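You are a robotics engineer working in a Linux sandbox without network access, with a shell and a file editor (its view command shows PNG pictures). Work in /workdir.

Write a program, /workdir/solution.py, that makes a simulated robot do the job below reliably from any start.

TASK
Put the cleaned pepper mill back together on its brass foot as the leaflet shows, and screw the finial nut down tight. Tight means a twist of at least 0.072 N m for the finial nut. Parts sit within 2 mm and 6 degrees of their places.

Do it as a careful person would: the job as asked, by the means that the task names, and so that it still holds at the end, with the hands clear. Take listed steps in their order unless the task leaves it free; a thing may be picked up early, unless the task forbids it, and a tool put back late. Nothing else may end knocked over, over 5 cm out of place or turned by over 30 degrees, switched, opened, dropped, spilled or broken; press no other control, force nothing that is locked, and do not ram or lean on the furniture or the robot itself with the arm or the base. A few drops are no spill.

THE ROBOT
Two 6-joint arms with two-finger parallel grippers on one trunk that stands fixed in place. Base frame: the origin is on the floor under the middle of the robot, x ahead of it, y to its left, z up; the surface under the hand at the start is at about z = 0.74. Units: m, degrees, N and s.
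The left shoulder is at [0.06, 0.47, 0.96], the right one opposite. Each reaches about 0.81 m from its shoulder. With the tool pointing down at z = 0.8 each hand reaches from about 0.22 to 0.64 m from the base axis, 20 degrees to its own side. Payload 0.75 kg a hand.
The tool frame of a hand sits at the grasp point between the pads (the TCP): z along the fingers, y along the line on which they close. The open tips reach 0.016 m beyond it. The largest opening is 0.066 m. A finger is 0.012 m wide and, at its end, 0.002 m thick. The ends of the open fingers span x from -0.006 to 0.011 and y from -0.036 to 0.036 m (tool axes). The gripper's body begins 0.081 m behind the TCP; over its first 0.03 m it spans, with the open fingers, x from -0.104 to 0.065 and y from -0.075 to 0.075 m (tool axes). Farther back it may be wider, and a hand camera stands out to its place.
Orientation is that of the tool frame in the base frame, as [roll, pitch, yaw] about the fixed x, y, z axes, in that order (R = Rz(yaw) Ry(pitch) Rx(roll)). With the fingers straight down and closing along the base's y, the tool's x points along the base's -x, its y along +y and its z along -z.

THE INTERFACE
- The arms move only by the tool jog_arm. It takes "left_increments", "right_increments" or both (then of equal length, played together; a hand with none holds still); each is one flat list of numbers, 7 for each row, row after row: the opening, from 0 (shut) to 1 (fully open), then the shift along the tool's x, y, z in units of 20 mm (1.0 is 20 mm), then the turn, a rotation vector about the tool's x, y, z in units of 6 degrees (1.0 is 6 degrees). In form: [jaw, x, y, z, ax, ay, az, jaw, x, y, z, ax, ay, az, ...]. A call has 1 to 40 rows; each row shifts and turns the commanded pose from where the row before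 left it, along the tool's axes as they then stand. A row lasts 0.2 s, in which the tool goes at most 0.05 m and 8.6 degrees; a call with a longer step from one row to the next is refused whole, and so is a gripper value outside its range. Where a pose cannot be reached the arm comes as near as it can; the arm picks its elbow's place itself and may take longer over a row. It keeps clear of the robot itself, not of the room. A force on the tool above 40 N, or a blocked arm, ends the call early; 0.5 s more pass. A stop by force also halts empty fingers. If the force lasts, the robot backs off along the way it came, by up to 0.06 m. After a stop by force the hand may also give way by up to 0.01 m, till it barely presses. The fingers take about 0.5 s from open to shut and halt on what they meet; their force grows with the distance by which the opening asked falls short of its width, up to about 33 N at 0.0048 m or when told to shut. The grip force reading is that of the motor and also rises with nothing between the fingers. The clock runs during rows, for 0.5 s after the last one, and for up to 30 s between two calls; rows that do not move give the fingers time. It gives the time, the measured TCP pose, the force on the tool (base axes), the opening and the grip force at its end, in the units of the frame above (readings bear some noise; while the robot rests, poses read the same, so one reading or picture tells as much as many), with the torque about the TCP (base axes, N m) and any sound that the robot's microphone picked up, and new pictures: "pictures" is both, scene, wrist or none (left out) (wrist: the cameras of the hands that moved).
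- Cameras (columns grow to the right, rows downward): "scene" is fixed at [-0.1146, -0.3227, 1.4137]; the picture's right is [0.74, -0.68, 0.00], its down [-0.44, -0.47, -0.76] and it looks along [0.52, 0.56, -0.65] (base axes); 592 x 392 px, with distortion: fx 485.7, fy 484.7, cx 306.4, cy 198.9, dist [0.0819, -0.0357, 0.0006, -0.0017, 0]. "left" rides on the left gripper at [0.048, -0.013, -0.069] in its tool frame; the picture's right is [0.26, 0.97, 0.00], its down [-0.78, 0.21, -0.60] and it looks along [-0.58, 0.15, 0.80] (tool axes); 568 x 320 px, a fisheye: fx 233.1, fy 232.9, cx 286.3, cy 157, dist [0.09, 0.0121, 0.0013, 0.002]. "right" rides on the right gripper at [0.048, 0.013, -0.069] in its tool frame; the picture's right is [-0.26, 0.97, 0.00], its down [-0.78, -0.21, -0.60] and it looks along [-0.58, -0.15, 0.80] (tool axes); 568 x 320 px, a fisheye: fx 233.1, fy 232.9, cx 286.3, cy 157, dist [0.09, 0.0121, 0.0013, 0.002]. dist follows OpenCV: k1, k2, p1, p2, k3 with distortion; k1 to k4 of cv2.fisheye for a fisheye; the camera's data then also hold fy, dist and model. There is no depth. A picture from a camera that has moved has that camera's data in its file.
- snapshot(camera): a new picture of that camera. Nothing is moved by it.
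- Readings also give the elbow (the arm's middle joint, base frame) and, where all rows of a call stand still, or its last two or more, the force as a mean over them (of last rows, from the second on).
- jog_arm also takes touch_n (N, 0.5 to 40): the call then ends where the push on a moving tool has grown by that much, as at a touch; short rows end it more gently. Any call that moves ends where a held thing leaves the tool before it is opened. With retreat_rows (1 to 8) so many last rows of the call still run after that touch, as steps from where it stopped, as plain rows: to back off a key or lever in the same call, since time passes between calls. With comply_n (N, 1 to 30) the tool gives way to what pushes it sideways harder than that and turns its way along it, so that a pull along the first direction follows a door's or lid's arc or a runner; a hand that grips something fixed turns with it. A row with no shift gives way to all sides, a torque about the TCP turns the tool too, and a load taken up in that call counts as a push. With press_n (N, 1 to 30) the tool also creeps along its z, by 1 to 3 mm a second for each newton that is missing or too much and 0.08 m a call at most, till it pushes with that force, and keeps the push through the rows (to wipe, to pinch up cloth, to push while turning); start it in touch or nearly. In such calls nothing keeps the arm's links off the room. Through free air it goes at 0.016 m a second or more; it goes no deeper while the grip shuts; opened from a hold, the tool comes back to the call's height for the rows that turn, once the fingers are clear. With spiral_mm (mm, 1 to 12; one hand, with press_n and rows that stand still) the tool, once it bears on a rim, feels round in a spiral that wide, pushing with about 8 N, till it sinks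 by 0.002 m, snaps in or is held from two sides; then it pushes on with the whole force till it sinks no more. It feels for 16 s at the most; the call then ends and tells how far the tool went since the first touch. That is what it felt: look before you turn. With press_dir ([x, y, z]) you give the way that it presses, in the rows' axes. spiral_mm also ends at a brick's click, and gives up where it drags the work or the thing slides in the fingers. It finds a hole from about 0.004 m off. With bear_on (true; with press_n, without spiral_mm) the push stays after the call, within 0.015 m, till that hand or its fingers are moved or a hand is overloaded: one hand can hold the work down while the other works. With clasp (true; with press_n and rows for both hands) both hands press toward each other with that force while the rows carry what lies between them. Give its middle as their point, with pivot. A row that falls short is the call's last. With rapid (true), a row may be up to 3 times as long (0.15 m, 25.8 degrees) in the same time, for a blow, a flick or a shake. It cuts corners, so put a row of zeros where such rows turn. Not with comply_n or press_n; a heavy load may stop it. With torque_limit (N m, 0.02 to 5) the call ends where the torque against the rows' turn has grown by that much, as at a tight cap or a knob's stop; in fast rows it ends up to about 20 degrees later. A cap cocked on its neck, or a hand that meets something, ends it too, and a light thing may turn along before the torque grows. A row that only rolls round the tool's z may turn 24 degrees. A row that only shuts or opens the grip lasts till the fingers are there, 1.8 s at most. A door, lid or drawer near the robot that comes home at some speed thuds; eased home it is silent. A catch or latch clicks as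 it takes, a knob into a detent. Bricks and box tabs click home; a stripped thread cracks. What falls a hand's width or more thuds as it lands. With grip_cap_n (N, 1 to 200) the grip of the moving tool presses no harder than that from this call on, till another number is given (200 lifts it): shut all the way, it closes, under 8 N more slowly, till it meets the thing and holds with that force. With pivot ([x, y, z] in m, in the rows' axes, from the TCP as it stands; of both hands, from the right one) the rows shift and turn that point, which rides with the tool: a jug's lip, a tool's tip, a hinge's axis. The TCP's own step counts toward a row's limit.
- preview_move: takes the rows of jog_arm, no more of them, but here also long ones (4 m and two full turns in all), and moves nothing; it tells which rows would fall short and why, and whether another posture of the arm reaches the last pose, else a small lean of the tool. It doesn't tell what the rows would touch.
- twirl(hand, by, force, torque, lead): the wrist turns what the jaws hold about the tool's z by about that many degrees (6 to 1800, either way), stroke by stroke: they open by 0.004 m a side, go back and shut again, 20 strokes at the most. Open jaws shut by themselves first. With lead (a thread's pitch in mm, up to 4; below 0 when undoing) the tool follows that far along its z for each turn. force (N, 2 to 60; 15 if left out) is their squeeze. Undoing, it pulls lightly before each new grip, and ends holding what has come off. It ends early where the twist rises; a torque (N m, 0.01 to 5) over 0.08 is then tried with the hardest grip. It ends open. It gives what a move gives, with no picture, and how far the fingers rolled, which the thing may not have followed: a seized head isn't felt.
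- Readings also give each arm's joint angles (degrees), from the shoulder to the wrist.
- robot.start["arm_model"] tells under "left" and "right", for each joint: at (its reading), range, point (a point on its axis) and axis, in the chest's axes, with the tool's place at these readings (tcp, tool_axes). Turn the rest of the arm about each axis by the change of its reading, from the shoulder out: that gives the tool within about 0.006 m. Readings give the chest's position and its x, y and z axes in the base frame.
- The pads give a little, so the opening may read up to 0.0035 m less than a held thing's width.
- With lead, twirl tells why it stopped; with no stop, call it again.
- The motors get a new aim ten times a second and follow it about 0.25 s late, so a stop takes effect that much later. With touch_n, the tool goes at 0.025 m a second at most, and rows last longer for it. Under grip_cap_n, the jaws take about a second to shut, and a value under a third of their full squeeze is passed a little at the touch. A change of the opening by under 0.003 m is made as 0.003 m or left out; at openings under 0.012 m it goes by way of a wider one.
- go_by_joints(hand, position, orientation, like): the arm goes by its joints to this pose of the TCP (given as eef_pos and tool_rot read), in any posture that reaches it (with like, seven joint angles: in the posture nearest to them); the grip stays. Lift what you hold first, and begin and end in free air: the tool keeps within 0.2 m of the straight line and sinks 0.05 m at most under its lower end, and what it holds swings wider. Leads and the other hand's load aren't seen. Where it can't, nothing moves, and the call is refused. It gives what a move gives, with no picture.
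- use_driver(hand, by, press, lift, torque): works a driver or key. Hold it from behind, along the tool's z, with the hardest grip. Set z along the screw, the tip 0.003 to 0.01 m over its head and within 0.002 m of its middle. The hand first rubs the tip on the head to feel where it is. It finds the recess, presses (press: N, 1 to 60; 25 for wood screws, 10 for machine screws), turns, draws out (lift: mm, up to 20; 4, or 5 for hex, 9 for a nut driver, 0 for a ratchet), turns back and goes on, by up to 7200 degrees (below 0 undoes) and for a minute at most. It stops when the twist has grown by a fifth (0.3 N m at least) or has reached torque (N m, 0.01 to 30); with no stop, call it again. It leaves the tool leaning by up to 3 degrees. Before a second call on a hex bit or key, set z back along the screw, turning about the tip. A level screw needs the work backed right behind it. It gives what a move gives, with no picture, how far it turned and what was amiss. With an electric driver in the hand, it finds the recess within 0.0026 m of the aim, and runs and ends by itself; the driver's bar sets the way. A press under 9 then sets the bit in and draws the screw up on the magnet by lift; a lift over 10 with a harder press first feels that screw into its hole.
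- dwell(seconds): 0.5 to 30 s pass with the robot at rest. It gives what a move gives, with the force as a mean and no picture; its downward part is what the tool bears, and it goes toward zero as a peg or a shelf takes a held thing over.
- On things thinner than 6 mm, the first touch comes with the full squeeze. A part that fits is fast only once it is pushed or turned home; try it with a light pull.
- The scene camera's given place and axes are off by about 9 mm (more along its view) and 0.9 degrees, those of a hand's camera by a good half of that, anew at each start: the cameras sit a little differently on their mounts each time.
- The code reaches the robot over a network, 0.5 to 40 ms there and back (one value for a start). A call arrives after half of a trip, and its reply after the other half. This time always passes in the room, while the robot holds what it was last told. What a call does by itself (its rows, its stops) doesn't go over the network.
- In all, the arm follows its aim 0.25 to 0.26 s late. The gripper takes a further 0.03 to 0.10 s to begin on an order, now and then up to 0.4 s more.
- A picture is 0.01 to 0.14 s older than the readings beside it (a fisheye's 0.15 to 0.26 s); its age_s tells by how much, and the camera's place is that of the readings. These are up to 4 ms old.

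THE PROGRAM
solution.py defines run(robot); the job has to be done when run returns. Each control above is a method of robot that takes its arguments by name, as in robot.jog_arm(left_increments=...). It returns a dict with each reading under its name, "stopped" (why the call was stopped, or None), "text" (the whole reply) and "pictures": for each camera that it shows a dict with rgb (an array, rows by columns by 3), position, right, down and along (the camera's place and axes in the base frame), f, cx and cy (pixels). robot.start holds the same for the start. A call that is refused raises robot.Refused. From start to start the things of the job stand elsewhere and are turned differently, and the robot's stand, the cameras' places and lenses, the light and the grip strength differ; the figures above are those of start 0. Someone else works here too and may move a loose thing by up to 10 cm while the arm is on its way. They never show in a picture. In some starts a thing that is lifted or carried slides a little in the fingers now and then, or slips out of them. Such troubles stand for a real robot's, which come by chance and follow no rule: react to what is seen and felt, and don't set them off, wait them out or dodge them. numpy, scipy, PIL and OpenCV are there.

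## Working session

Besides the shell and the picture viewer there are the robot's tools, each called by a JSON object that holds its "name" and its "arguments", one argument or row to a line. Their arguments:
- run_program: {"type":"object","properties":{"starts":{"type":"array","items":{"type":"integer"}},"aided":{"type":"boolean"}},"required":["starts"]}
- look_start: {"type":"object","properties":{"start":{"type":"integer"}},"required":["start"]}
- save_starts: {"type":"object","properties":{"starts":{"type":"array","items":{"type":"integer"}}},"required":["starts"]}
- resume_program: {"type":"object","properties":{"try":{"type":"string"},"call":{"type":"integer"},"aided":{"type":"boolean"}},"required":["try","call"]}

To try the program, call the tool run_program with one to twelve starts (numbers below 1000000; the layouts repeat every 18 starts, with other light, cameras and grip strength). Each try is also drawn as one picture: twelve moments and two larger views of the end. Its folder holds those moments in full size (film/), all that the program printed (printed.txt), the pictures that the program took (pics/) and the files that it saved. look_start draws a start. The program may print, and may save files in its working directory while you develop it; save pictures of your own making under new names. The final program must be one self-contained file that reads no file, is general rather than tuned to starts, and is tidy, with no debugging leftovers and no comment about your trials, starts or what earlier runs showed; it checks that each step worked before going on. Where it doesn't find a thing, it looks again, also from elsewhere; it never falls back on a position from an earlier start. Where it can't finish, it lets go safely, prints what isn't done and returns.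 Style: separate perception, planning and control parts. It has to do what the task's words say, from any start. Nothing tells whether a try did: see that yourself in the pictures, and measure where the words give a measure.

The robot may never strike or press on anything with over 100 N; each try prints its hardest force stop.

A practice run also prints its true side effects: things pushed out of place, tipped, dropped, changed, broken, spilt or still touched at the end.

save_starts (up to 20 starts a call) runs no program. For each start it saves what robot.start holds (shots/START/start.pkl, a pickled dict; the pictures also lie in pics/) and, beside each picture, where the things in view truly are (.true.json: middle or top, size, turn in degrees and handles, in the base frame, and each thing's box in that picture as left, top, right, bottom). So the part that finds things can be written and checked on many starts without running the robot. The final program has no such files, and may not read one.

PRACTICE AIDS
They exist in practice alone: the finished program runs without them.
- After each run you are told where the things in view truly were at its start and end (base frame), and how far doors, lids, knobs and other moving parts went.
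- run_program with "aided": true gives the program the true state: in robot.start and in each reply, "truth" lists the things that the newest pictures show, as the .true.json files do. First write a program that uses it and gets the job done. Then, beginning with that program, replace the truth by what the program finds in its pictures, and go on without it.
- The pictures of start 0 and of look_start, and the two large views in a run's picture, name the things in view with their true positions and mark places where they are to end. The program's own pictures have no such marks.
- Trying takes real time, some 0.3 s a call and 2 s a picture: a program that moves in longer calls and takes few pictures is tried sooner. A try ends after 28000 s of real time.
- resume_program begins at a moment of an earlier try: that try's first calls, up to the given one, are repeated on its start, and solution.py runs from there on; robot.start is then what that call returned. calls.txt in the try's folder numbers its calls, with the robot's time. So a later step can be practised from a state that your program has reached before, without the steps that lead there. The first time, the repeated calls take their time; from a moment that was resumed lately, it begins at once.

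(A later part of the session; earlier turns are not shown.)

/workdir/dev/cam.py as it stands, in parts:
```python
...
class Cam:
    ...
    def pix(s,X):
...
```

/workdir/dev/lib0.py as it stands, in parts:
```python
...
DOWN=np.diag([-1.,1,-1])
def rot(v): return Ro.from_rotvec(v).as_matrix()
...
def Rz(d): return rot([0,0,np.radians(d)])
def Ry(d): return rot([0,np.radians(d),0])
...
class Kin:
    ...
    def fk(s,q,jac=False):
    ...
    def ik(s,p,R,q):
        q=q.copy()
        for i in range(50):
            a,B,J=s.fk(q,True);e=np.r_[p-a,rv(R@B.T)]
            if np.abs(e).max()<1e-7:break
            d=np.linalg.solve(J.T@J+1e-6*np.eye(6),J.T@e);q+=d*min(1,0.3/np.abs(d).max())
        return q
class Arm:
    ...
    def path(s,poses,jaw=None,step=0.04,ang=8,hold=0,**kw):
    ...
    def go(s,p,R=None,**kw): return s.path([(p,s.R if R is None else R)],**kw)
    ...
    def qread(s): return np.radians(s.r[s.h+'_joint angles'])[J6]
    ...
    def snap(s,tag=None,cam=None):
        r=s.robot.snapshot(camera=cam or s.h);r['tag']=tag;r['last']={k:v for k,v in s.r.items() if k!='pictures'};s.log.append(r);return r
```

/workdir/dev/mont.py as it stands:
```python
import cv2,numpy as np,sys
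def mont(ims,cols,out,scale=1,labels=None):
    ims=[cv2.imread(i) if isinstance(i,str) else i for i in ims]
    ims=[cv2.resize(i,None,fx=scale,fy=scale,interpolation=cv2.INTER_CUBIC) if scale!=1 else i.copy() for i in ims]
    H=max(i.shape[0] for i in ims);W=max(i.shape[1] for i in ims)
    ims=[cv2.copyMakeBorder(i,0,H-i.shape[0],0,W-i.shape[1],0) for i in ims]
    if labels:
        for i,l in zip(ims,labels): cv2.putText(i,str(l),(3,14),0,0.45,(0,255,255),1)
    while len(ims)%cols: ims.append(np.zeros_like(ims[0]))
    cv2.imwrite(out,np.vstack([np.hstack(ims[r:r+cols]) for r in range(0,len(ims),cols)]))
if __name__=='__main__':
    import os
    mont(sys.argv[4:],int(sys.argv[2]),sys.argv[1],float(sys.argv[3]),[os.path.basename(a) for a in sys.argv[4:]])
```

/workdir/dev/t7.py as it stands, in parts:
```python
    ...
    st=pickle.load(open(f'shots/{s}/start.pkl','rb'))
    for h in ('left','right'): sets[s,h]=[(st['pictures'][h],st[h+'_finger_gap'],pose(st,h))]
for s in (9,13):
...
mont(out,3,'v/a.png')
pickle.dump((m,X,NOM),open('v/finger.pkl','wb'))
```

View /workdir/v/a.png

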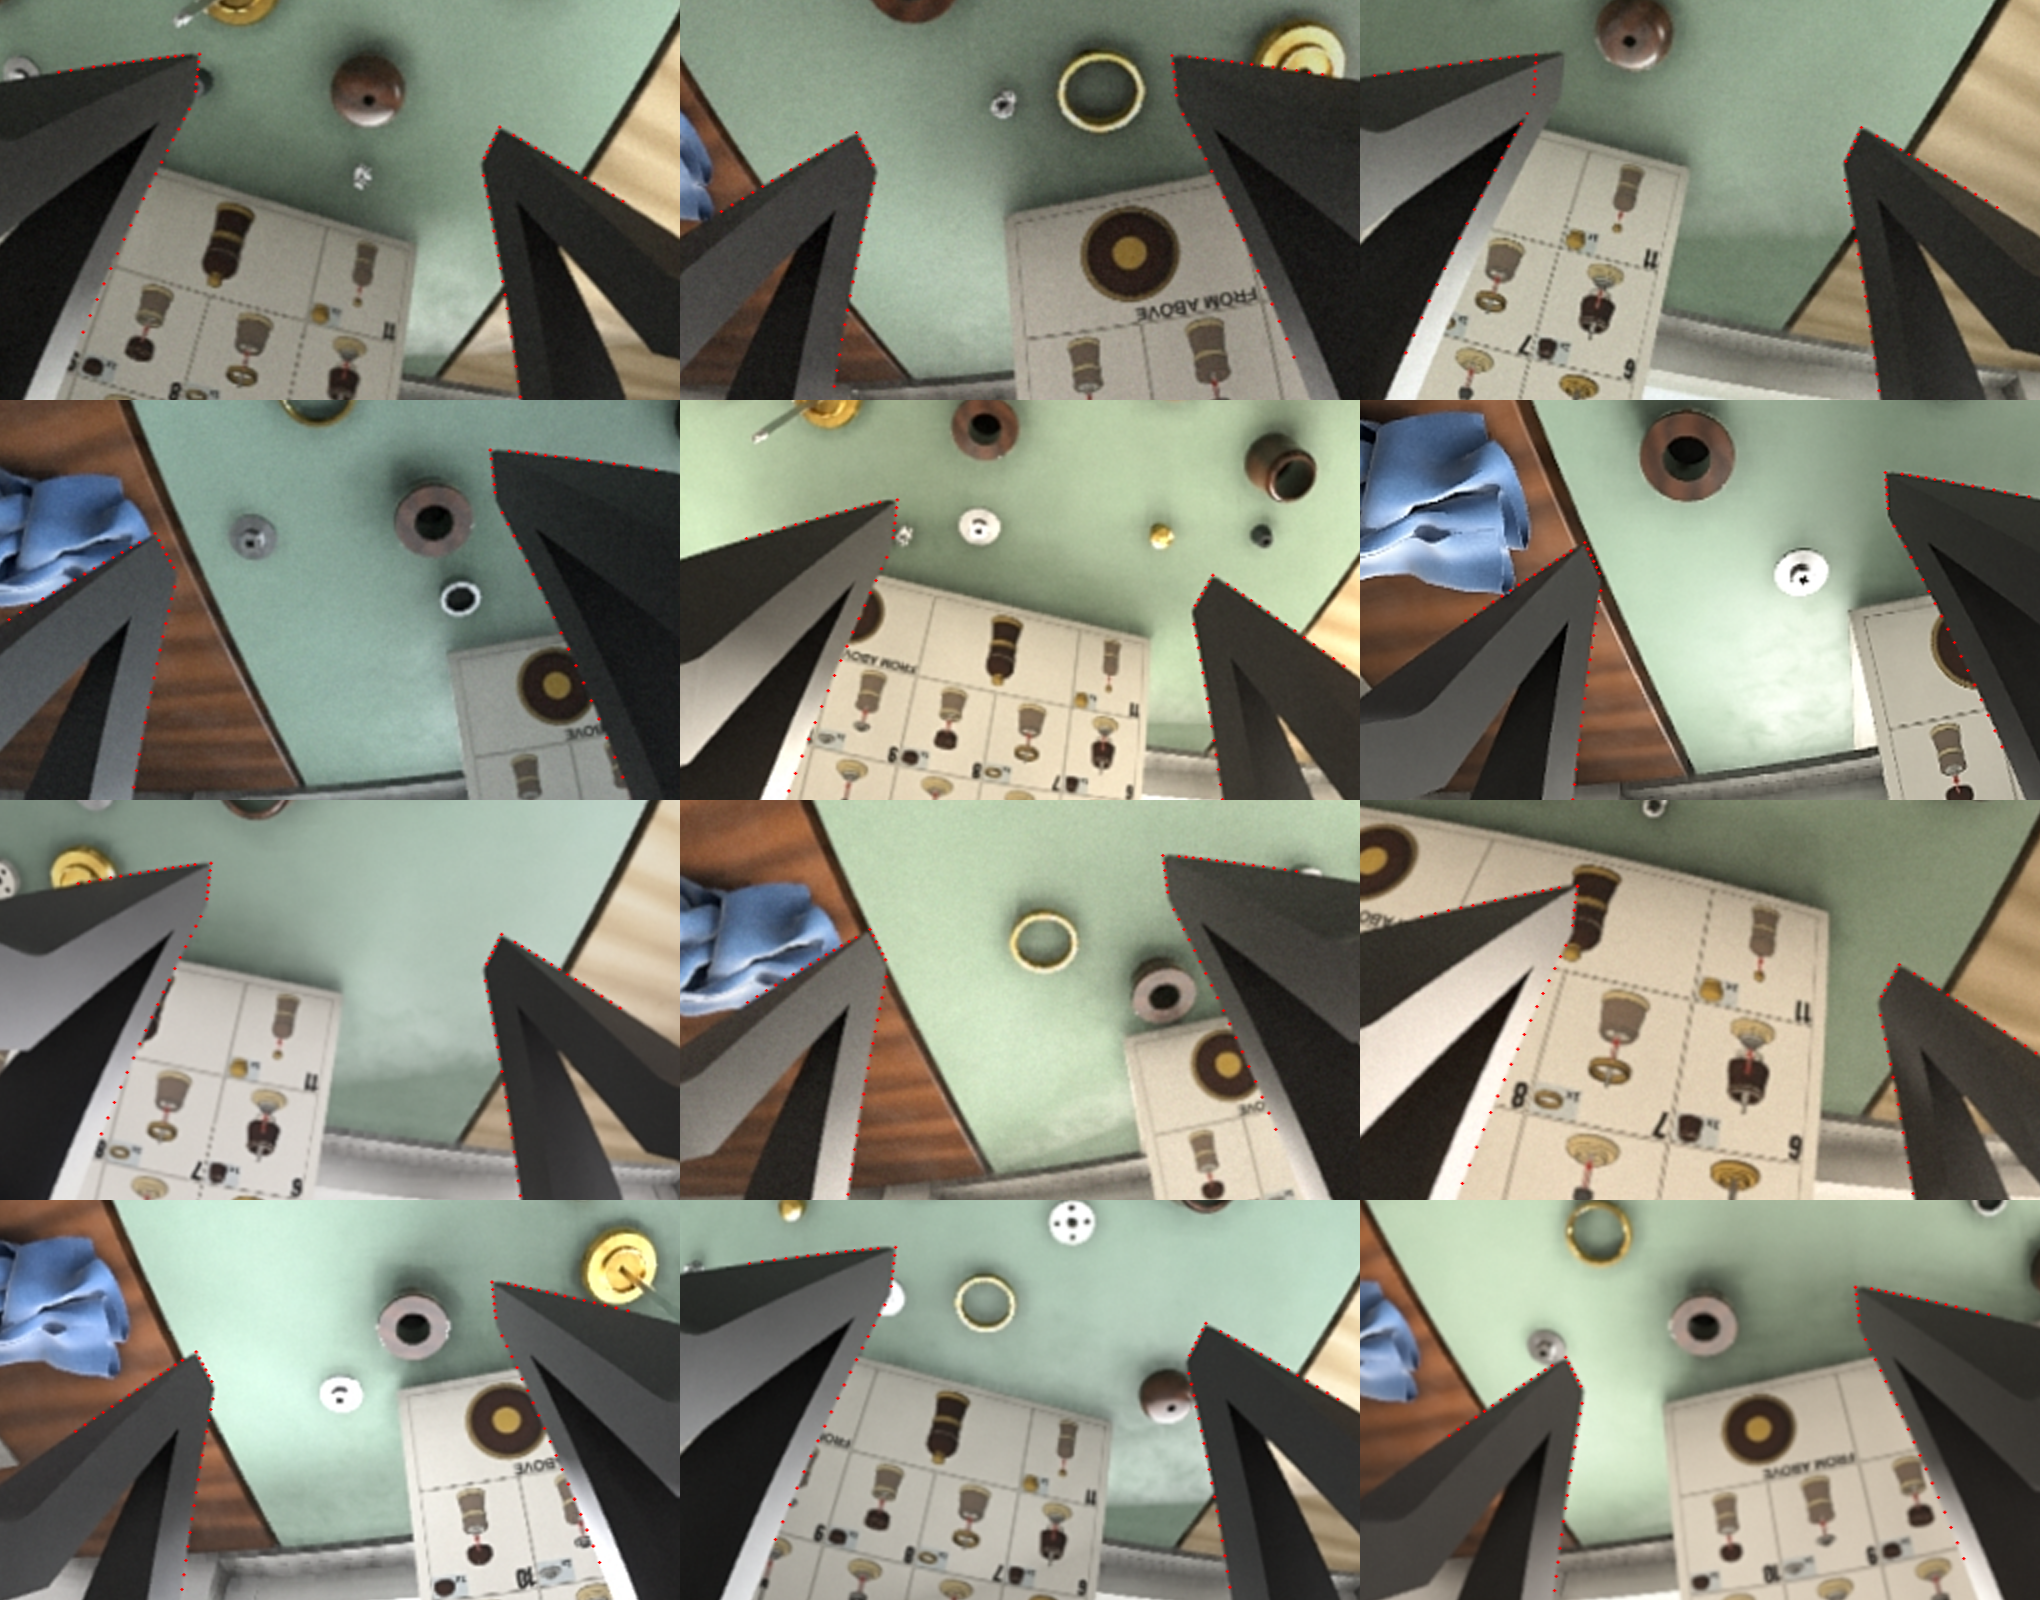

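```bash
cd /workdir && cat >> dev/lib0.py <<'EOF'
LO=np.radians([-175,-104,2,-175,-105,-175]);HI=np.radians([175,70,178,175,126,175])
def reachable(A,p,R,margin=3):
    q=A.k.ik(np.array(p,float),R,A.qread());a,B=A.k.fk(q)
    return np.linalg.norm(a-p)<1e-4 and (q>LO+np.radians(margin)).all() and (q<HI-np.radians(margin)).all(),np.degrees(q)
def extra(r):
    return [l for l in r['text'].split('\n') if not l.startswith(('time','left_','right_','chest','left joints','right joints'))]
EOF
cat > dev/survey0.py <<'EOF'
from lib0 import *
VIEWS={'left':[((0.42,0.38,0.95),-45,0),((0.26,0.38,0.95),10,10),((0.25,0.17,0.95),-25,0),((0.28,0.02,0.94),35,0),((0.38,0.08,0.95),-10,-15),((0.45,0.22,0.95),15,8),((0.36,0.28,0.93),-85,10)],
'right':[((0.40,-0.22,0.95),10,8),((0.25,-0.2,0.95),-10,0),((0.28,-0.01,0.94),-30,0),((0.38,-0.07,0.95),10,-15),((0.44,-0.12,0.95),-10,0),((0.36,-0.14,0.93),85,10)]}
PARK={'left':[0.33,0.50,1.04],'right':[0.33,-0.47,1.04]}
def survey(robot,arms):
    for h,A in arms.items():
        A.path([([*A.p[:2],1.04],A.R),(PARK[h],DOWN)])
    for h,A in arms.items():
        for P,yaw,tilt in VIEWS[h]:
            R=Rz(yaw)@Ry(tilt)@DOWN;ok,q=reachable(A,P,R)
            if not ok: print('skip',h,P,q);continue
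            A.go(P,R,hold=2)
            if extra(A.r): print(extra(A.r))
            A.snap('cal')
        for j in (0.7,0.45,0.25):
            A.go(A.p,jaw=j,hold=2);A.snap('jaw')
        A.path([([*A.p[:2],0.97],A.R),(PARK[h],DOWN)],jaw=1)
EOF
cat > solution.py <<'EOF'
import sys;sys.path.insert(0,'/workdir/dev')
from survey0 import *
def run(robot):
    log=[robot.start]
    arms={h:Arm(robot,h,log) for h in ('left','right')}
    survey(robot,arms)
    pickle.dump(log,open('log.pkl','wb'))
EOF
python3 - <<'EOF'
import sys;sys.path.insert(0,'/workdir/dev')
from survey0 import *
class Rb: start=pickle.load(open('/workdir/shots/0/start.pkl','rb'))
for h in VIEWS:
    A=Arm(Rb,h,[])
    for P,yaw,tilt in VIEWS[h]: print(h,P,reachable(A,P,Rz(yaw)@Ry(tilt)@DOWN))
EOF
```

```text
left (0.42, 0.38, 0.95) (np.True_, array([ 14.022,   5.742, 104.286,  -0.021,  70.01 , -31.02 ]))
left (0.26, 0.38, 0.95) (np.True_, array([ 19.688, -16.315, 129.459,   5.119,  75.658,  27.987]))
left (0.25, 0.17, 0.95) (np.True_, array([ 57.632,   2.906, 107.949,   0.031,  69.182,  32.571]))
left (0.28, 0.02, 0.94) (np.True_, array([63.937, 30.741, 68.39 ,  0.049, 80.86 , 98.879]))
left (0.38, 0.08, 0.95) (np.True_, array([ 54.755,  23.506,  79.662, -11.421,  66.512,  48.323]))
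left (0.45, 0.22, 0.95) (np.True_, array([30.2  , 26.523, 73.844,  5.722, 85.342, 44.4  ]))
left (0.36, 0.28, 0.93) (np.True_, array([ 36.534,   8.411, 105.442,  -7.845,  72.997, -45.768]))
right (0.4, -0.22, 0.95) (np.True_, array([34.754, 19.621, 84.83 ,  3.384, 82.875, 24.079]))
right (0.25, -0.2, 0.95) (np.True_, array([ 54.856,  -1.443, 113.306,   0.042,  68.156,  64.799]))
right (0.28, -0.01, 0.94) (np.True_, array([64.427, 32.848, 64.824,  0.043, 82.324, 94.38 ]))
right (0.38, -0.07, 0.95) (np.True_, array([ 55.463,  25.209,  76.943, -11.474,  67.646,  48.847]))
right (0.44, -0.12, 0.95) (np.True_, array([42.644, 34.202, 60.571,  0.033, 85.253, 52.601]))
right (0.36, -0.14, 0.93) (np.True_, array([ 50.286,  25.849,  79.103,  -5.741,  83.365, -33.677]))
```

{"name": "run_program", "arguments": {
  "starts": [0,1,2,3,4,5,6,8,11,12,13,16],
  "aided": true
}}

```text
start 0: the program ran to its end; ended at 49 s after 42 calls; force stops 0; side effects: none; picture: runs/005_start0/film.png
truly, at the start (base frame, m): mill foot middle [0.406, 0.215, 0.807], turned 147.0 degrees; cone burr middle [0.49, 0.203, 0.749], turned 158.0 degrees; ring burr middle [0.307, 0.099, 0.747], turned 117.0 degrees; spring middle [0.526, 0.352, 0.748], turned -53.0 degrees; shaft guide middle [0.301, 0.209, 0.744], turned 18.0 degrees; tall barrel middle [0.31, 0.408, 0.764], turned -67.0 degrees; brass band middle [0.3, -0.099, 0.746], turned -149.0 degrees; short barrel middle [0.448, 0.016, 0.754], turned -85.0 degrees; drive plate middle [0.532, 0.047, 0.746], turned 134.0 degrees; mill head middle [0.452, 0.33, 0.756], turned -45.0 degrees; finial nut middle [0.528, 0.132, 0.75], turned -85.0 degrees; pepper mill leaflet middle [0.675, 0.217, 0.873], turned -91.0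 degrees
truly, at the end (base frame, m): mill foot middle [0.406, 0.215, 0.807], turned 147.0 degrees; cone burr middle [0.49, 0.203, 0.749], turned 158.0 degrees; ring burr middle [0.307, 0.099, 0.747], turned 117.0 degrees; spring middle [0.526, 0.352, 0.748], turned -53.0 degrees; shaft guide middle [0.301, 0.209, 0.744], turned 18.0 degrees; tall barrel middle [0.31, 0.408, 0.764], turned -67.0 degrees; brass band middle [0.3, -0.099, 0.746], turned -149.0 degrees; short barrel middle [0.448, 0.016, 0.754], turned -85.0 degrees; drive plate middle [0.532, 0.047, 0.746], turned 134.0 degrees; mill head middle [0.452, 0.33, 0.756], turned -45.0 degrees; finial nut middle [0.528, 0.132, 0.75], turned -85.0 degrees; blue napkin middle [0.4, -0.411, 0.759], its own corners [[0.316, -0.414, 0.75], [0.394, -0.519, 0.742], [0.442, -0.312, 0.76], [0.369, -0.293, 0.743]], 21% lying open; folded orange t-shirt middle [0.362, 0.815, 0.771], turned -89.0 degrees; folded orange t-shirt middle [0.365, 0.819, 0.75], turned -91.0 degrees

start 1: the program ran to its end; ended at 49 s after 42 calls; force stops 0; side effects: none; picture: runs/005_start1/film.png
truly, at the start (base frame, m): mill foot middle [0.447, 0.105, 0.807], turned -99.0 degrees; cone burr middle [0.224, 0.123, 0.749], turned 37.0 degrees; ring burr middle [0.236, 0.198, 0.747], turned -37.0 degrees; spring middle [0.423, -0.086, 0.748], turned -62.0 degrees; shaft guide middle [0.282, 0.063, 0.744], turned 82.0 degrees; tall barrel middle [0.318, 0.16, 0.764], turned -7.0 degrees; brass band middle [0.432, -0.024, 0.746], turned -116.0 degrees; short barrel middle [0.328, -0.104, 0.754], turned -179.0 degrees; drive plate middle [0.275, 0.286, 0.746], turned 174.0 degrees; mill head middle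 [0.371, 0.249, 0.756], turned -124.0 degrees; finial nut middle [0.412, 0.37, 0.75], turned 13.0 degrees; pepper mill leaflet middle [0.614, 0.09, 0.873], turned -91.0 degrees
truly, at the end (base frame, m): mill foot middle [0.447, 0.105, 0.807], turned -99.0 degrees; cone burr middle [0.224, 0.123, 0.749], turned 37.0 degrees; ring burr middle [0.236, 0.198, 0.747], turned -37.0 degrees; spring middle [0.423, -0.086, 0.748], turned -62.0 degrees; shaft guide middle [0.282, 0.063, 0.744], turned 82.0 degrees; tall barrel middle [0.318, 0.16, 0.764], turned -7.0 degrees; brass band middle [0.432, -0.024, 0.746], turned -116.0 degrees; short barrel middle [0.328, -0.104, 0.754], turned -179.0 degrees; drive plate middle [0.275, 0.286, 0.746], turned 174.0 degrees; mill head middle [0.371, 0.249, 0.756], turned -124.0 degrees; finial nut middle [0.412, 0.37, 0.75], turned 13.0 degrees; blue napkin middle [0.35, -0.461, 0.759], its own corners [[0.266, -0.463, 0.75], [0.344, -0.569, 0.742], [0.392, -0.362, 0.76], [0.32, -0.343, 0.743]], 21% lying open; folded orange t-shirt middle [0.312, 0.765, 0.771], turned -89.0 degrees; folded orange t-shirt middle [0.315, 0.769, 0.75], turned -91.0 degrees

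start 2: the program ran to its end; ended at 49 s after 42 calls; force stops 0; side effects: none; picture: runs/005_start2/film.png
truly, at the start (base frame, m): mill foot middle [0.493, 0.209, 0.807], turned 115.0 degrees; cone burr middle [0.395, 0.151, 0.749], turned 91.0 degrees; ring burr middle [0.36, 0.028, 0.747], turned -175.0 degrees; spring middle [0.43, 0.413, 0.748], turned -140.0 degrees; shaft guide middle [0.456, 0.123, 0.744], turned 46.0 degrees; tall barrel middle [0.327, 0.433, 0.764], turned 59.0 degrees; brass band middle [0.528, -0.114, 0.746], turned -92.0 degrees; short barrel middle [0.453, 0.047, 0.754], turned 5.0 degrees; drive plate middle [0.359, -0.079, 0.746], turned -168.0 degrees; mill head middle [0.312, 0.211, 0.756], turned -43.0 degrees; finial nut middle [0.423, 0.231, 0.75], turned 86.0 degrees; blue napkin middle [0.4, -0.411, 0.759], its own corners [[0.316, -0.414, 0.75], [0.394, -0.519, 0.742], [0.442, -0.312, 0.76], [0.369, -0.293, 0.743]], 21% lying open; pepper mill leaflet middle [0.674, 0.082, 0.873], turned -90.0 degrees
truly, at the end (base frame, m): mill foot middle [0.493, 0.209, 0.807], turned 115.0 degrees; cone burr middle [0.395, 0.151, 0.749], turned 91.0 degrees; ring burr middle [0.36, 0.028, 0.747], turned -175.0 degrees; spring middle [0.43, 0.413, 0.748], turned -140.0 degrees; shaft guide middle [0.456, 0.123, 0.744], turned 46.0 degrees; tall barrel middle [0.327, 0.433, 0.764], turned 59.0 degrees; brass band middle [0.528, -0.114, 0.746], turned -92.0 degrees; short barrel middle [0.453, 0.047, 0.754], turned 5.0 degrees; drive plate middle [0.359, -0.079, 0.746], turned -168.0 degrees; mill head middle [0.312, 0.211, 0.756], turned -43.0 degrees; finial nut middle [0.423, 0.231, 0.75], turned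 86.0 degrees; blue napkin middle [0.4, -0.411, 0.759], its own corners [[0.316, -0.414, 0.75], [0.394, -0.519, 0.742], [0.442, -0.312, 0.76], [0.369, -0.293, 0.743]], 21% lying open

start 3: the program ran to its end; ended at 48 s after 42 calls; force stops 0; side effects: none; picture: runs/005_start3/film.png
truly, at the start (base frame, m): mill foot middle [0.312, 0.234, 0.807], turned 97.0 degrees; cone burr middle [0.455, 0.169, 0.749], turned -139.0 degrees; ring burr middle [0.464, 0.065, 0.747], turned 124.0 degrees; spring middle [0.389, 0.148, 0.748], turned 145.0 degrees; shaft guide middle [0.404, -0.108, 0.744], turned 130.0 degrees; tall barrel middle [0.301, 0.396, 0.764], turned 47.0 degrees; brass band middle [0.41, -0.027, 0.746], turned -111.0 degrees; short barrel middle [0.522, -0.168, 0.754], turned -31.0 degrees; drive plate middle [0.405, 0.096, 0.746], turned -5.0 degrees; mill head middle [0.466, 0.294, 0.756], turned 30.0 degrees; finial nut middle [0.397, 0.34, 0.75], turned 149.0 degrees; pepper mill leaflet middle [0.673, 0.158, 0.873], turned -90.0 degrees
truly, at the end (base frame, m): mill foot middle [0.312, 0.234, 0.807], turned 97.0 degrees; cone burr middle [0.455, 0.169, 0.749], turned -139.0 degrees; ring burr middle [0.464, 0.065, 0.747], turned 124.0 degrees; spring middle [0.389, 0.148, 0.748], turned 145.0 degrees; shaft guide middle [0.404, -0.108, 0.744], turned 130.0 degrees; tall barrel middle [0.301, 0.396, 0.764], turned 47.0 degrees; brass band middle [0.41, -0.027, 0.746], turned -111.0 degrees; short barrel middle [0.522, -0.168, 0.754], turned -31.0 degrees; drive plate middle [0.405, 0.096, 0.746], turned -5.0 degrees; mill head middle [0.466, 0.294, 0.756], turned 30.0 degrees; finial nut middle [0.397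, 0.34, 0.75], turned 149.0 degrees; blue napkin middle [0.4, -0.411, 0.759], its own corners [[0.316, -0.414, 0.75], [0.394, -0.519, 0.742], [0.442, -0.312, 0.76], [0.369, -0.293, 0.743]], 21% lying open

start 4: the program ran to its end; ended at 49 s after 42 calls; force stops 0; side effects: none; picture: runs/005_start4/film.png
truly, at the start (base frame, m): mill foot middle [0.372, 0.281, 0.807], turned 112.0 degrees; cone burr middle [0.451, 0.042, 0.749], turned -145.0 degrees; ring burr middle [0.526, -0.053, 0.747], turned -147.0 degrees; spring middle [0.293, 0.361, 0.748], turned -134.0 degrees; shaft guide middle [0.31, 0.027, 0.744], turned -146.0 degrees; tall barrel middle [0.409, 0.154, 0.764], turned 142.0 degrees; brass band middle [0.344, -0.124, 0.746], turned -63.0 degrees; short barrel middle [0.448, -0.065, 0.754], turned -113.0 degrees; drive plate middle [0.445, -0.204, 0.746], turned -100.0 degrees; mill head middle [0.508, 0.131, 0.756], turned 167.0 degrees; finial nut middle [0.27, 0.306, 0.75], turned -65.0 degrees; pepper mill leaflet middle [0.683, 0.141, 0.873], turned -89.0 degrees; blue napkin middle [0.4, -0.411, 0.759], its own corners [[0.316, -0.413, 0.75], [0.394, -0.519, 0.742], [0.442, -0.312, 0.76], [0.37, -0.293, 0.743]], 21% lying open
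truly, at the end (base frame, m): mill foot middle [0.372, 0.281, 0.807], turned 112.0 degrees; cone burr middle [0.451, 0.042, 0.749], turned -145.0 degrees; ring burr middle [0.526, -0.053, 0.747], turned -147.0 degrees; spring middle [0.293, 0.361, 0.748], turned -134.0 degrees; shaft guide middle [0.31, 0.027, 0.744], turned -146.0 degrees; tall barrel middle [0.409, 0.154, 0.764], turned 142.0 degrees; brass band middle [0.344, -0.124, 0.746], turned -63.0 degrees; short barrel middle [0.448, -0.065, 0.754], turned -113.0 degrees; drive plate middle [0.445, -0.204, 0.746], turned -100.0 degrees; mill head middle [0.508, 0.131, 0.756], turned 167.0 degrees; finial nut middle [0.27, 0.306, 0.75], turned -65.0 degrees; blue napkin middle [0.4, -0.411, 0.759], its own corners [[0.316, -0.413, 0.75], [0.394, -0.519, 0.742], [0.442, -0.312, 0.76], [0.37, -0.293, 0.743]], 21% lying open

start 5: the program ran to its end; ended at 48 s after 42 calls; force stops 0; side effects: none; picture: runs/005_start5/film.png
truly, at the start (base frame, m): mill foot middle [0.563, -0.039, 0.807], turned 46.0 degrees; cone burr middle [0.435, 0.026, 0.749], turned 116.0 degrees; ring burr middle [0.48, 0.334, 0.747], turned 68.0 degrees; spring middle [0.492, 0.157, 0.748], turned 176.0 degrees; shaft guide middle [0.449, 0.263, 0.744], turned 70.0 degrees; tall barrel middle [0.561, 0.415, 0.764], turned 175.0 degrees; brass band middle [0.372, -0.081, 0.746], turned 94.0 degrees; short barrel middle [0.417, 0.098, 0.754], turned -79.0 degrees; drive plate middle [0.332, 0.079, 0.746], turned -112.0 degrees; mill head middle [0.513, 0.097, 0.756], turned -11.0 degrees; finial nut middle [0.519, 0.25, 0.75], turned -137.0 degrees; pepper mill leaflet middle [0.731, 0.221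, 0.873], turned -91.0 degrees; blue napkin middle [0.45, -0.361, 0.759], its own corners [[0.366, -0.364, 0.75], [0.444, -0.469, 0.742], [0.492, -0.262, 0.76], [0.419, -0.243, 0.743]], 21% lying open
truly, at the end (base frame, m): mill foot middle [0.563, -0.039, 0.807], turned 46.0 degrees; cone burr middle [0.435, 0.026, 0.749], turned 116.0 degrees; ring burr middle [0.48, 0.334, 0.747], turned 68.0 degrees; spring middle [0.492, 0.157, 0.748], turned 176.0 degrees; shaft guide middle [0.449, 0.263, 0.744], turned 70.0 degrees; tall barrel middle [0.561, 0.415, 0.764], turned 175.0 degrees; brass band middle [0.372, -0.081, 0.746], turned 94.0 degrees; short barrel middle [0.417, 0.098, 0.754], turned -79.0 degrees; drive plate middle [0.332, 0.079, 0.746], turned -112.0 degrees; mill head middle [0.513, 0.097, 0.756], turned -11.0 degrees; finial nut middle [0.519, 0.25, 0.75], turned -137.0 degrees; blue napkin middle [0.45, -0.361, 0.759], its own corners [[0.366, -0.364, 0.75], [0.444, -0.469, 0.742], [0.492, -0.262, 0.76], [0.419, -0.243, 0.743]], 21% lying open

start 6: the program ran to its end; ended at 50 s after 42 calls; force stops 0; side effects: none; picture: runs/005_start6/film.png
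truly, at the start (base frame, m): mill foot middle [0.349, -0.084, 0.807], turned -136.0 degrees; cone burr middle [0.37, 0.352, 0.749], turned -124.0 degrees; ring burr middle [0.258, -0.079, 0.747], turned -57.0 degrees; spring middle [0.471, 0.005, 0.748], turned -127.0 degrees; shaft guide middle [0.558, -0.172, 0.744], turned 101.0 degrees; tall barrel middle [0.295, 0.32, 0.764], turned 92.0 degrees; brass band middle [0.345, -0.191, 0.746], turned 60.0 degrees; short barrel middle [0.342, 0.057, 0.754], turned -90.0 degrees; drive plate middle [0.445, 0.074, 0.746], turned -62.0 degrees; mill head middle [0.248, 0.191, 0.756], turned 179.0 degrees; finial nut middle [0.4, 0.246, 0.75], turned -111.0 degrees; pepper mill leaflet middle [0.626, 0.086, 0.873], turned -91.0 degrees; blue napkin middle [0.35, -0.461, 0.759], its own corners [[0.266, -0.464, 0.75], [0.344, -0.569, 0.742], [0.392, -0.362, 0.76], [0.319, -0.343, 0.743]], 21% lying open
truly, at the end (base frame, m): mill foot middle [0.349, -0.084, 0.807], turned -136.0 degrees; cone burr middle [0.37, 0.352, 0.749], turned -124.0 degrees; ring burr middle [0.258, -0.079, 0.747], turned -57.0 degrees; spring middle [0.471, 0.005, 0.748], turned -127.0 degrees; shaft guide middle [0.558, -0.172, 0.744], turned 101.0 degrees; tall barrel middle [0.295, 0.32, 0.764], turned 92.0 degrees; brass band middle [0.345, -0.191, 0.746], turned 60.0 degrees; short barrel middle [0.342, 0.057, 0.754], turned -90.0 degrees; drive plate middle [0.445, 0.074, 0.746], turned -62.0 degrees; mill head middle [0.248, 0.191, 0.756], turned 179.0 degrees; finial nut middle [0.4, 0.246, 0.75], turned -111.0 degrees; blue napkin middle [0.35, -0.461, 0.759], its own corners [[0.266, -0.464, 0.75], [0.344, -0.569, 0.742],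 [0.392, -0.362, 0.76], [0.319, -0.343, 0.743]], 21% lying open

start 8: the program ran to its end; ended at 49 s after 42 calls; force stops 0; side effects: none; picture: runs/005_start8/film.png
truly, at the start (base frame, m): mill foot middle [0.292, 0.102, 0.807], turned 14.0 degrees; cone burr middle [0.238, 0.218, 0.749], turned 63.0 degrees; ring burr middle [0.418, 0.163, 0.747], turned -15.0 degrees; spring middle [0.482, 0.246, 0.748], turned 3.0 degrees; shaft guide middle [0.316, -0.088, 0.744], turned -21.0 degrees; tall barrel middle [0.316, 0.315, 0.764], turned 85.0 degrees; brass band middle [0.446, 0.072, 0.746], turned -176.0 degrees; short barrel middle [0.382, -0.195, 0.754], turned 82.0 degrees; drive plate middle [0.453, -0.032, 0.746], turned -108.0 degrees; mill head middle [0.519, 0.369, 0.756], turned -113.0 degrees; finial nut middle [0.405, 0.29, 0.75], turned 95.0 degrees; pepper mill leaflet middle [0.624, 0.09, 0.873], turned -90.0 degrees
truly, at the end (base frame, m): mill foot middle [0.292, 0.102, 0.807], turned 14.0 degrees; cone burr middle [0.238, 0.218, 0.749], turned 63.0 degrees; ring burr middle [0.418, 0.163, 0.747], turned -15.0 degrees; spring middle [0.482, 0.246, 0.748], turned 3.0 degrees; shaft guide middle [0.316, -0.088, 0.744], turned -21.0 degrees; tall barrel middle [0.316, 0.315, 0.764], turned 85.0 degrees; brass band middle [0.446, 0.072, 0.746], turned -176.0 degrees; short barrel middle [0.382, -0.195, 0.754], turned 82.0 degrees; drive plate middle [0.453, -0.032, 0.746], turned -108.0 degrees; mill head middle [0.519, 0.369, 0.756], turned -113.0 degrees; finial nut middle [0.405, 0.29, 0.75], turned 95.0 degrees; blue napkin middle [0.35, -0.461, 0.759], its own corners [[0.266, -0.464, 0.75], [0.344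, -0.569, 0.742], [0.392, -0.362, 0.76], [0.319, -0.343, 0.743]], 21% lying open

start 11: the program ran to its end; ended at 50 s after 42 calls; force stops 0; side effects: none; picture: runs/005_start11/film.png
truly, at the start (base frame, m): mill foot middle [0.292, 0.012, 0.807], turned -49.0 degrees; cone burr middle [0.236, 0.173, 0.749], turned 69.0 degrees; ring burr middle [0.276, 0.095, 0.747], turned -86.0 degrees; spring middle [0.418, 0.132, 0.748], turned -10.0 degrees; shaft guide middle [0.337, 0.162, 0.744], turned -101.0 degrees; tall barrel middle [0.251, 0.323, 0.764], turned 82.0 degrees; brass band middle [0.297, -0.148, 0.746], turned 12.0 degrees; short barrel middle [0.395, -0.065, 0.754], turned 131.0 degrees; drive plate middle [0.222, 0.247, 0.746], turned 171.0 degrees; mill head middle [0.339, 0.285, 0.756], turned 63.0 degrees; finial nut middle [0.433, 0.31, 0.75], turned 32.0 degrees; pepper mill leaflet middle [0.574, 0.14, 0.873], turned -90.0 degrees; blue napkin middle [0.3, -0.411, 0.759], its own corners [[0.216, -0.414, 0.75], [0.294, -0.519, 0.742], [0.342, -0.312, 0.76], [0.269, -0.293, 0.743]], 21% lying open
truly, at the end (base frame, m): mill foot middle [0.292, 0.012, 0.807], turned -49.0 degrees; cone burr middle [0.236, 0.173, 0.749], turned 69.0 degrees; ring burr middle [0.276, 0.095, 0.747], turned -86.0 degrees; spring middle [0.418, 0.132, 0.748], turned -10.0 degrees; shaft guide middle [0.337, 0.162, 0.744], turned -101.0 degrees; tall barrel middle [0.251, 0.323, 0.764], turned 82.0 degrees; brass band middle [0.297, -0.148, 0.746], turned 12.0 degrees; short barrel middle [0.395, -0.065, 0.754], turned 131.0 degrees; drive plate middle [0.222, 0.247, 0.746], turned 171.0 degrees; mill head middle [0.339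, 0.285, 0.756], turned 63.0 degrees; finial nut middle [0.433, 0.31, 0.75], turned 32.0 degrees; blue napkin middle [0.3, -0.411, 0.759], its own corners [[0.216, -0.414, 0.75], [0.294, -0.519, 0.742], [0.342, -0.312, 0.76], [0.269, -0.293, 0.743]], 21% lying open

start 12: the program ran to its end; ended at 49 s after 42 calls; force stops 0; side effects: none; picture: runs/005_start12/film.png
truly, at the start (base frame, m): mill foot middle [0.438, 0.183, 0.807], turned 86.0 degrees; cone burr middle [0.263, 0.445, 0.749], turned -163.0 degrees; ring burr middle [0.312, -0.102, 0.747], turned 120.0 degrees; spring middle [0.465, 0.268, 0.748], turned -137.0 degrees; shaft guide middle [0.444, 0.107, 0.744], turned 112.0 degrees; tall barrel middle [0.372, 0.453, 0.764], turned 114.0 degrees; brass band middle [0.27, 0.03, 0.746], turned -20.0 degrees; short barrel middle [0.475, -0.107, 0.754], turned 150.0 degrees; drive plate middle [0.349, 0.299, 0.746], turned -10.0 degrees; mill head middle [0.312, 0.222, 0.756], turned 98.0 degrees; finial nut middle [0.348, -0.029, 0.75], turned 134.0 degrees; pepper mill leaflet middle [0.606, 0.199, 0.873], turned -91.0 degrees
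truly, at the end (base frame, m): mill foot middle [0.438, 0.183, 0.807], turned 86.0 degrees; cone burr middle [0.263, 0.445, 0.749], turned -163.0 degrees; ring burr middle [0.312, -0.102, 0.747], turned 120.0 degrees; spring middle [0.465, 0.268, 0.748], turned -137.0 degrees; shaft guide middle [0.444, 0.107, 0.744], turned 112.0 degrees; tall barrel middle [0.372, 0.453, 0.764], turned 114.0 degrees; brass band middle [0.27, 0.03, 0.746], turned -20.0 degrees; short barrel middle [0.475, -0.107, 0.754], turned 150.0 degrees; drive plate middle [0.349, 0.299, 0.746], turned -10.0 degrees; mill head middle [0.312, 0.222, 0.756], turned 98.0 degrees; finial nut middle [0.348, -0.029, 0.75], turned 134.0 degrees; blue napkin middle [0.35, -0.411, 0.759], its own corners [[0.266, -0.413, 0.75], [0.344, -0.519, 0.742], [0.392, -0.312, 0.76], [0.32, -0.293, 0.743]], 21% lying open

start 13: the program ran to its end; ended at 49 s after 42 calls; force stops 0; side effects: none; picture: runs/005_start13/film.png
truly, at the start (base frame, m): mill foot middle [0.444, 0.077, 0.807], turned -33.0 degrees; cone burr middle [0.463, 0.162, 0.749], turned 61.0 degrees; ring burr middle [0.232, -0.036, 0.747], turned -77.0 degrees; spring middle [0.453, 0.373, 0.748], turned -167.0 degrees; shaft guide middle [0.305, 0.139, 0.744], turned 67.0 degrees; tall barrel middle [0.28, 0.233, 0.764], turned -15.0 degrees; brass band middle [0.382, 0.188, 0.746], turned 30.0 degrees; short barrel middle [0.455, -0.096, 0.754], turned 108.0 degrees; drive plate middle [0.519, -0.174, 0.746], turned -111.0 degrees; mill head middle [0.349, 0.406, 0.756], turned -34.0 degrees; finial nut middle [0.371, 0.046, 0.75], turned -2.0 degrees; pepper mill leaflet middle [0.62, 0.087, 0.873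], turned -90.0 degrees; blue napkin middle [0.35, -0.461, 0.759], its own corners [[0.266, -0.464, 0.75], [0.344, -0.569, 0.742], [0.392, -0.362, 0.76], [0.319, -0.343, 0.743]], 21% lying open
truly, at the end (base frame, m): mill foot middle [0.444, 0.077, 0.807], turned -33.0 degrees; cone burr middle [0.463, 0.162, 0.749], turned 61.0 degrees; ring burr middle [0.232, -0.036, 0.747], turned -77.0 degrees; spring middle [0.453, 0.373, 0.748], turned -167.0 degrees; shaft guide middle [0.305, 0.139, 0.744], turned 67.0 degrees; tall barrel middle [0.28, 0.233, 0.764], turned -15.0 degrees; brass band middle [0.382, 0.188, 0.746], turned 30.0 degrees; short barrel middle [0.455, -0.096, 0.754], turned 108.0 degrees; drive plate middle [0.519, -0.174, 0.746], turned -111.0 degrees; mill head middle [0.349, 0.406, 0.756], turned -34.0 degrees; finial nut middle [0.371, 0.046, 0.75], turned -2.0 degrees; blue napkin middle [0.35, -0.461, 0.759], its own corners [[0.266, -0.464, 0.75], [0.344, -0.569, 0.742], [0.392, -0.362, 0.76], [0.319, -0.343, 0.743]], 21% lying open; folded orange t-shirt middle [0.312, 0.765, 0.771], turned -89.0 degrees; folded orange t-shirt middle [0.315, 0.769, 0.75], turned -91.0 degrees

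start 16: the program ran to its end; ended at 49 s after 42 calls; force stops 0; side effects: none; picture: runs/005_start16/film.png
truly, at the start (base frame, m): mill foot middle [0.296, 0.292, 0.807], turned 155.0 degrees; cone burr middle [0.219, 0.223, 0.749], turned 89.0 degrees; ring burr middle [0.344, 0.15, 0.747], turned -90.0 degrees; spring middle [0.217, 0.06, 0.748], turned 144.0 degrees; shaft guide middle [0.221, -0.033, 0.744], turned 74.0 degrees; tall barrel middle [0.279, 0.133, 0.764], turned 100.0 degrees; brass band middle [0.301, -0.163, 0.746], turned 91.0 degrees; short barrel middle [0.395, -0.102, 0.754], turned 176.0 degrees; drive plate middle [0.388, -0.256, 0.746], turned -105.0 degrees; mill head middle [0.423, 0.224, 0.756], turned 178.0 degrees; finial nut middle [0.431, 0.042, 0.75], turned 151.0 degrees; pepper mill leaflet middle [0.574, 0.04, 0.873], turned -90.0 degrees
truly, at the end (base frame, m): mill foot middle [0.296, 0.292, 0.807], turned 155.0 degrees; cone burr middle [0.219, 0.223, 0.749], turned 89.0 degrees; ring burr middle [0.344, 0.15, 0.747], turned -90.0 degrees; shaft guide middle [0.221, -0.033, 0.744], turned 74.0 degrees; tall barrel middle [0.279, 0.133, 0.764], turned 100.0 degrees; brass band middle [0.301, -0.163, 0.746], turned 91.0 degrees; short barrel middle [0.395, -0.102, 0.754], turned 176.0 degrees; drive plate middle [0.388, -0.256, 0.746], turned -105.0 degrees; mill head middle [0.423, 0.224, 0.756], turned 178.0 degrees; finial nut middle [0.431, 0.042, 0.75], turned 151.0 degrees; blue napkin middle [0.3, -0.511, 0.759], its own corners [[0.216, -0.513, 0.75], [0.294, -0.619, 0.742], [0.342, -0.412, 0.76], [0.27, -0.393, 0.743]], 21% lying open
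```

```bash
cd /workdir && cat > dev/t8.py <<'EOF'
import sys;sys.path.insert(0,'/workdir/dev')
from cam import *
from mont import mont
from scipy.optimize import least_squares
from scipy.sparse import lil_matrix
_,_,NOM=pickle.load(open('v/finger.pkl','rb'))
def samp(im,uv): return cv2.remap(im,uv[...,0].astype(np.float32),uv[...,1].astype(np.float32),cv2.INTER_LINEAR)
D={}
for s in (0,1,2,3,4,5,6,8,11,12,13,16):
    log=[r for r in pickle.load(open(f'runs/005_start{s}/log.pkl','rb')) if 'tag' in r]
    for i,r in enumerate(log):
        if r['tag']=='jaw' or (i+1<len(log) and log[i+1]['tag']=='jaw'):
            h=list(r['pictures'])[0];c=Cam(r['pictures'][h])
            im=cv2.GaussianBlur(c.rgb.astype(np.float32),(0,0),0.7)
            D.setdefault((s,h),[]).append((c,r['last'][h+'_finger_gap'],im))
m0=np.array([-3.5,16,7, 6.5,1.5, 12,14, -20,0., 0,0])
def segs(m):
    xa,z,xb,cx,cy,dx,dy,ex,ey,ya,yb=m
    A=[xa,ya,z];B=[xb,yb,z];C=[cx,cy,z];Dd=[dx,dy,-14];E=[ex,ey,-34]
    return [(A,B,0.2,0.8,6),(C,Dd,0.1,0.8,10),(A,E,0.06,0.55,12)]
def pts(m,g):
    P=[];Tn=[]
    for sg in (-1,1):
        for k,(a,b,t0,t1,n) in enumerate(segs(m)):
            a=np.array(a,float);b=np.array(b,float);t=np.linspace(t0,t1,n)[:,None]
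            X=(a+t*(b-a))/1e3;X[:,1]+=g/2;X[:,1]*=sg;d=(b-a)*[1,sg,1]*sg*(-1 if k==2 else 1)
            P.append(X);Tn.append(np.tile(d/np.linalg.norm(d),(n,1)))
    return np.concatenate(P),np.concatenate(Tn)
def proj(c,h,x,P): return c.pix((P-NOM[h][0]-x[:3])@(rot(x[3:])@NOM[h][1]))
def normals(c,h,x,P,T):
    u=proj(c,h,x,P);t=proj(c,h,x,P+T*1e-4)-u;t/=np.linalg.norm(t,axis=1)[:,None];return u,np.c_[t[:,1],-t[:,0]]
def edges(im,u,n,w):
    t=np.arange(-w-1,w+1.01,0.25);S=samp(im,u[:,None]+t[None,:,None]*n[:,None])[...,1]
    G=S[:,4:]-S[:,:-4];t=t[2:-2]
    i=G[:,1:-1].argmax(1)+1;r=np.arange(len(u));a,b,c=G[r,i-1],G[r,i],G[r,i+1]
    return t[i]+0.25*np.clip(0.5*(a-c)/np.minimum(a-2*b+c,-1e-6),-1,1),b
X={k:np.zeros(6) for k in D};m=m0.copy()
def coarse(k,m):
    gr=np.arange(-12,12.1,1)/1e3
    G=np.stack(np.meshgrid(gr,gr,np.arange(-14,14.1,2)/1e3,indexing='ij'),-1).reshape(-1,3);sc=0
    for c,g,im in D[k]:
        P,T=pts(m,g);u,n=normals(c,k[1],np.zeros(6),P,T)
        U=c.pix((P[None]-NOM[k[1]][0]-G[:,None])@NOM[k[1]][1]);L=np.log(im+10);F=cv2.GaussianBlur(2*L[...,1]-L[...,0]-L[...,2]+0.2*L[...,1],(0,0),1)
        sc=sc+np.clip(samp(F,U+2*n)-samp(F,U-2*n),-0.3,0.4).mean(1)
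    return np.r_[G[sc.argmax()],0,0,0]
N=len(m0)
def fit(keys,m,ws):
  for w in ws:
    E={k:[] for k in keys}
    for k in keys:
        for c,g,im in D[k]:
            P,T=pts(m,g);u,n=normals(c,k[1],X[k],P,T);d,s=edges(im,u,n,w);E[k].append((u+d[:,None]*n,n,np.clip((s-4)/15,0,1)))
    def f(v):
        out=[]
        for i,k in enumerate(keys):
            x=v[N+6*i:N+6+6*i]
            for (c,g,im),(e,n,wt) in zip(D[k],E[k]): out.append(((proj(c,k[1],x,pts(v[:N],g)[0])-e)*n).sum(1)*wt)
            out.append(0.3*x/[.004,.004,.004,.005,.005,.005])
        return np.concatenate(out+[(v[:N]-m0)*0.01])
    v=np.concatenate([m]+[X[k] for k in keys]);per=56*4+6
    for it in range(4):
        r=f(v);J=np.zeros((len(r),len(v)))
        for j in range(N): d=v.copy();d[j]+=1e-3;J[:,j]=(f(d)-r)/1e-3
        for j in range(6):
            d=v.copy();d[N+j::6]+=1e-6;g=(f(d)-r)/1e-6
            for i in range(len(keys)): J[i*per:(i+1)*per,N+6*i+j]=g[i*per:(i+1)*per]
        wt=1/np.sqrt(1+(r/0.4)**2)
        for i in range(len(keys)): wt[(i+1)*per-6:(i+1)*per]=1
        v-=np.linalg.lstsq(J*wt[:,None],r*wt,rcond=None)[0]
    m=v[:N]
    for i,k in enumerate(keys): X[k]=v[N+6*i:N+6+6*i]
    print(w,m,np.median(np.abs(r)),np.percentile(np.abs(r),90),flush=True)
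  return m
for k in D: X[k]=coarse(k,m)
m=fit(list(D),m,[6,4,3])
for k in D: X[k]=coarse(k,m)
m=fit(list(D),m,[3,2,2])
A=np.array(list(X.values()));print('mean',A.mean(0)*1e3,'std',A.std(0)*1e3)
for k in D: print(k,(X[k][:3]*1e3).round(1),np.degrees(X[k][3:]).round(2))
out=[]
for j,k in enumerate(list(D)[:24:2]):
    c,g,im=D[k][j%4];im=cv2.resize(c.rgb[...,::-1],None,fx=2,fy=2,interpolation=cv2.INTER_CUBIC)
    for u in proj(c,k[1],X[k],pts(m,g)[0]): cv2.circle(im,tuple(int(a) for a in (u*2+.5)*16),16,(0,0,255),-1,16,4)
    out.append(im[120:420,300:850])
mont(out,3,'v/a.png')
pickle.dump((m,X,NOM),open('v/finger2.pkl','wb'))
EOF
time python3 dev/t8.py
```

```text
6 [ -0.456  15.608   9.366   9.238   1.789  15.291  14.486 -18.051   4.73   -0.032   0.061] 0.17298703289205986 1.0680839872623136
4 [ -0.563  15.305   9.07    9.162   1.915  15.095  14.566 -18.309   4.9    -0.056   0.065] 0.16152061490488748 0.8124548605134952
3 [ -0.566  15.257   2.015   9.135   1.972  15.101  14.516 -18.335   4.898  -0.065  -0.037] 0.15695073202996515 0.5236565134310085
3 [ -0.621  15.549   2.227   9.187   2.052  15.22   14.724 -18.663   5.024  -0.068  -0.098] 0.14118093908985413 0.47036585947836457
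2 [ -0.593  15.038   7.608   9.197   2.027  15.076  14.507 -18.318   4.911  -0.08   -0.16 ] 0.14208879799352808 0.425211234838221
2 [ -0.578  15.19    2.164   9.171   1.968  15.101  14.531 -18.296   4.887  -0.073   0.044] 0.14808666774164064 0.4343474427487646
mean [-0.004  0.91   0.078  0.506  0.149  0.499] std [3.457 2.794 5.193 4.78  3.951 4.805]
(0, 'left') [-0.1  1.3 -4.6] [-0.37 -0.02 -0.11]
(0, 'right') [ 1.   2.6 -3.5] [-0.05  0.36  0.66]
(1, 'left') [-5.3  1.  11.9] [0.45 0.18 0.07]
(1, 'right') [-3.   2.4  0.3] [ 0.1   0.21 -0.22]
(2, 'left') [ 2.   1.9 -6.6] [ 0.13  0.02 -0.13]
(2, 'right') [-0.5 -0.4  0.6] [ 0.21 -0.26 -0.34]
(3, 'left') [-0.1  1.4 -6.2] [ 0.25  0.06 -0.21]
(3, 'right') [-4.2  8.1  3.8] [ 0.11 -0.01  0.2 ]
(4, 'left') [-2.2 -1.1  5.4] [-0.59 -0.04 -0.23]
(4, 'right') [-5.9  3.3  6.1] [-0.23 -0.18 -0.25]
(5, 'left') [  8.5   3.3 -10.8] [-0.43  0.52  0.13]
(5, 'right') [-3.2 -0.2 -6. ] [-0.1  -0.26  0.17]
(6, 'left') [ 4.4 -4.5  6.2] [ 0.18 -0.28 -0.01]
(6, 'right') [ 1.2 -0.6 -5.2] [-0.06 -0.02  0.28]
(8, 'left') [0.1 3.9 1.9] [-0.02 -0.32 -0.5 ]
(8, 'right') [-1.6 -0.6  2.2] [0.09 0.13 0.11]
(11, 'left') [-2.3 -0.1  2.6] [0.26 0.03 0.28]
(11, 'right') [-1.2 -4.9  1.6] [ 0.03 -0.13 -0.01]
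(12, 'left') [ 0.2 -3.9  6.4] [0.3  0.31 0.15]
(12, 'right') [-0.7  1.8  0.5] [-0.41 -0.14  0.46]
(13, 'left') [2.2 3.  2.5] [ 0.58  0.08 -0.37]
(13, 'right') [ 5.   2.6 -2.5] [ 0.18 -0.4   0.02]
(16, 'left') [-0.8 -0.  -0.2] [0.04 0.31 0.15]
(16, 'right') [ 6.6  1.7 -4.5] [0.02 0.06 0.38]
real	0m11.634s
user	0m14.211s
sys	0m0.616s
```

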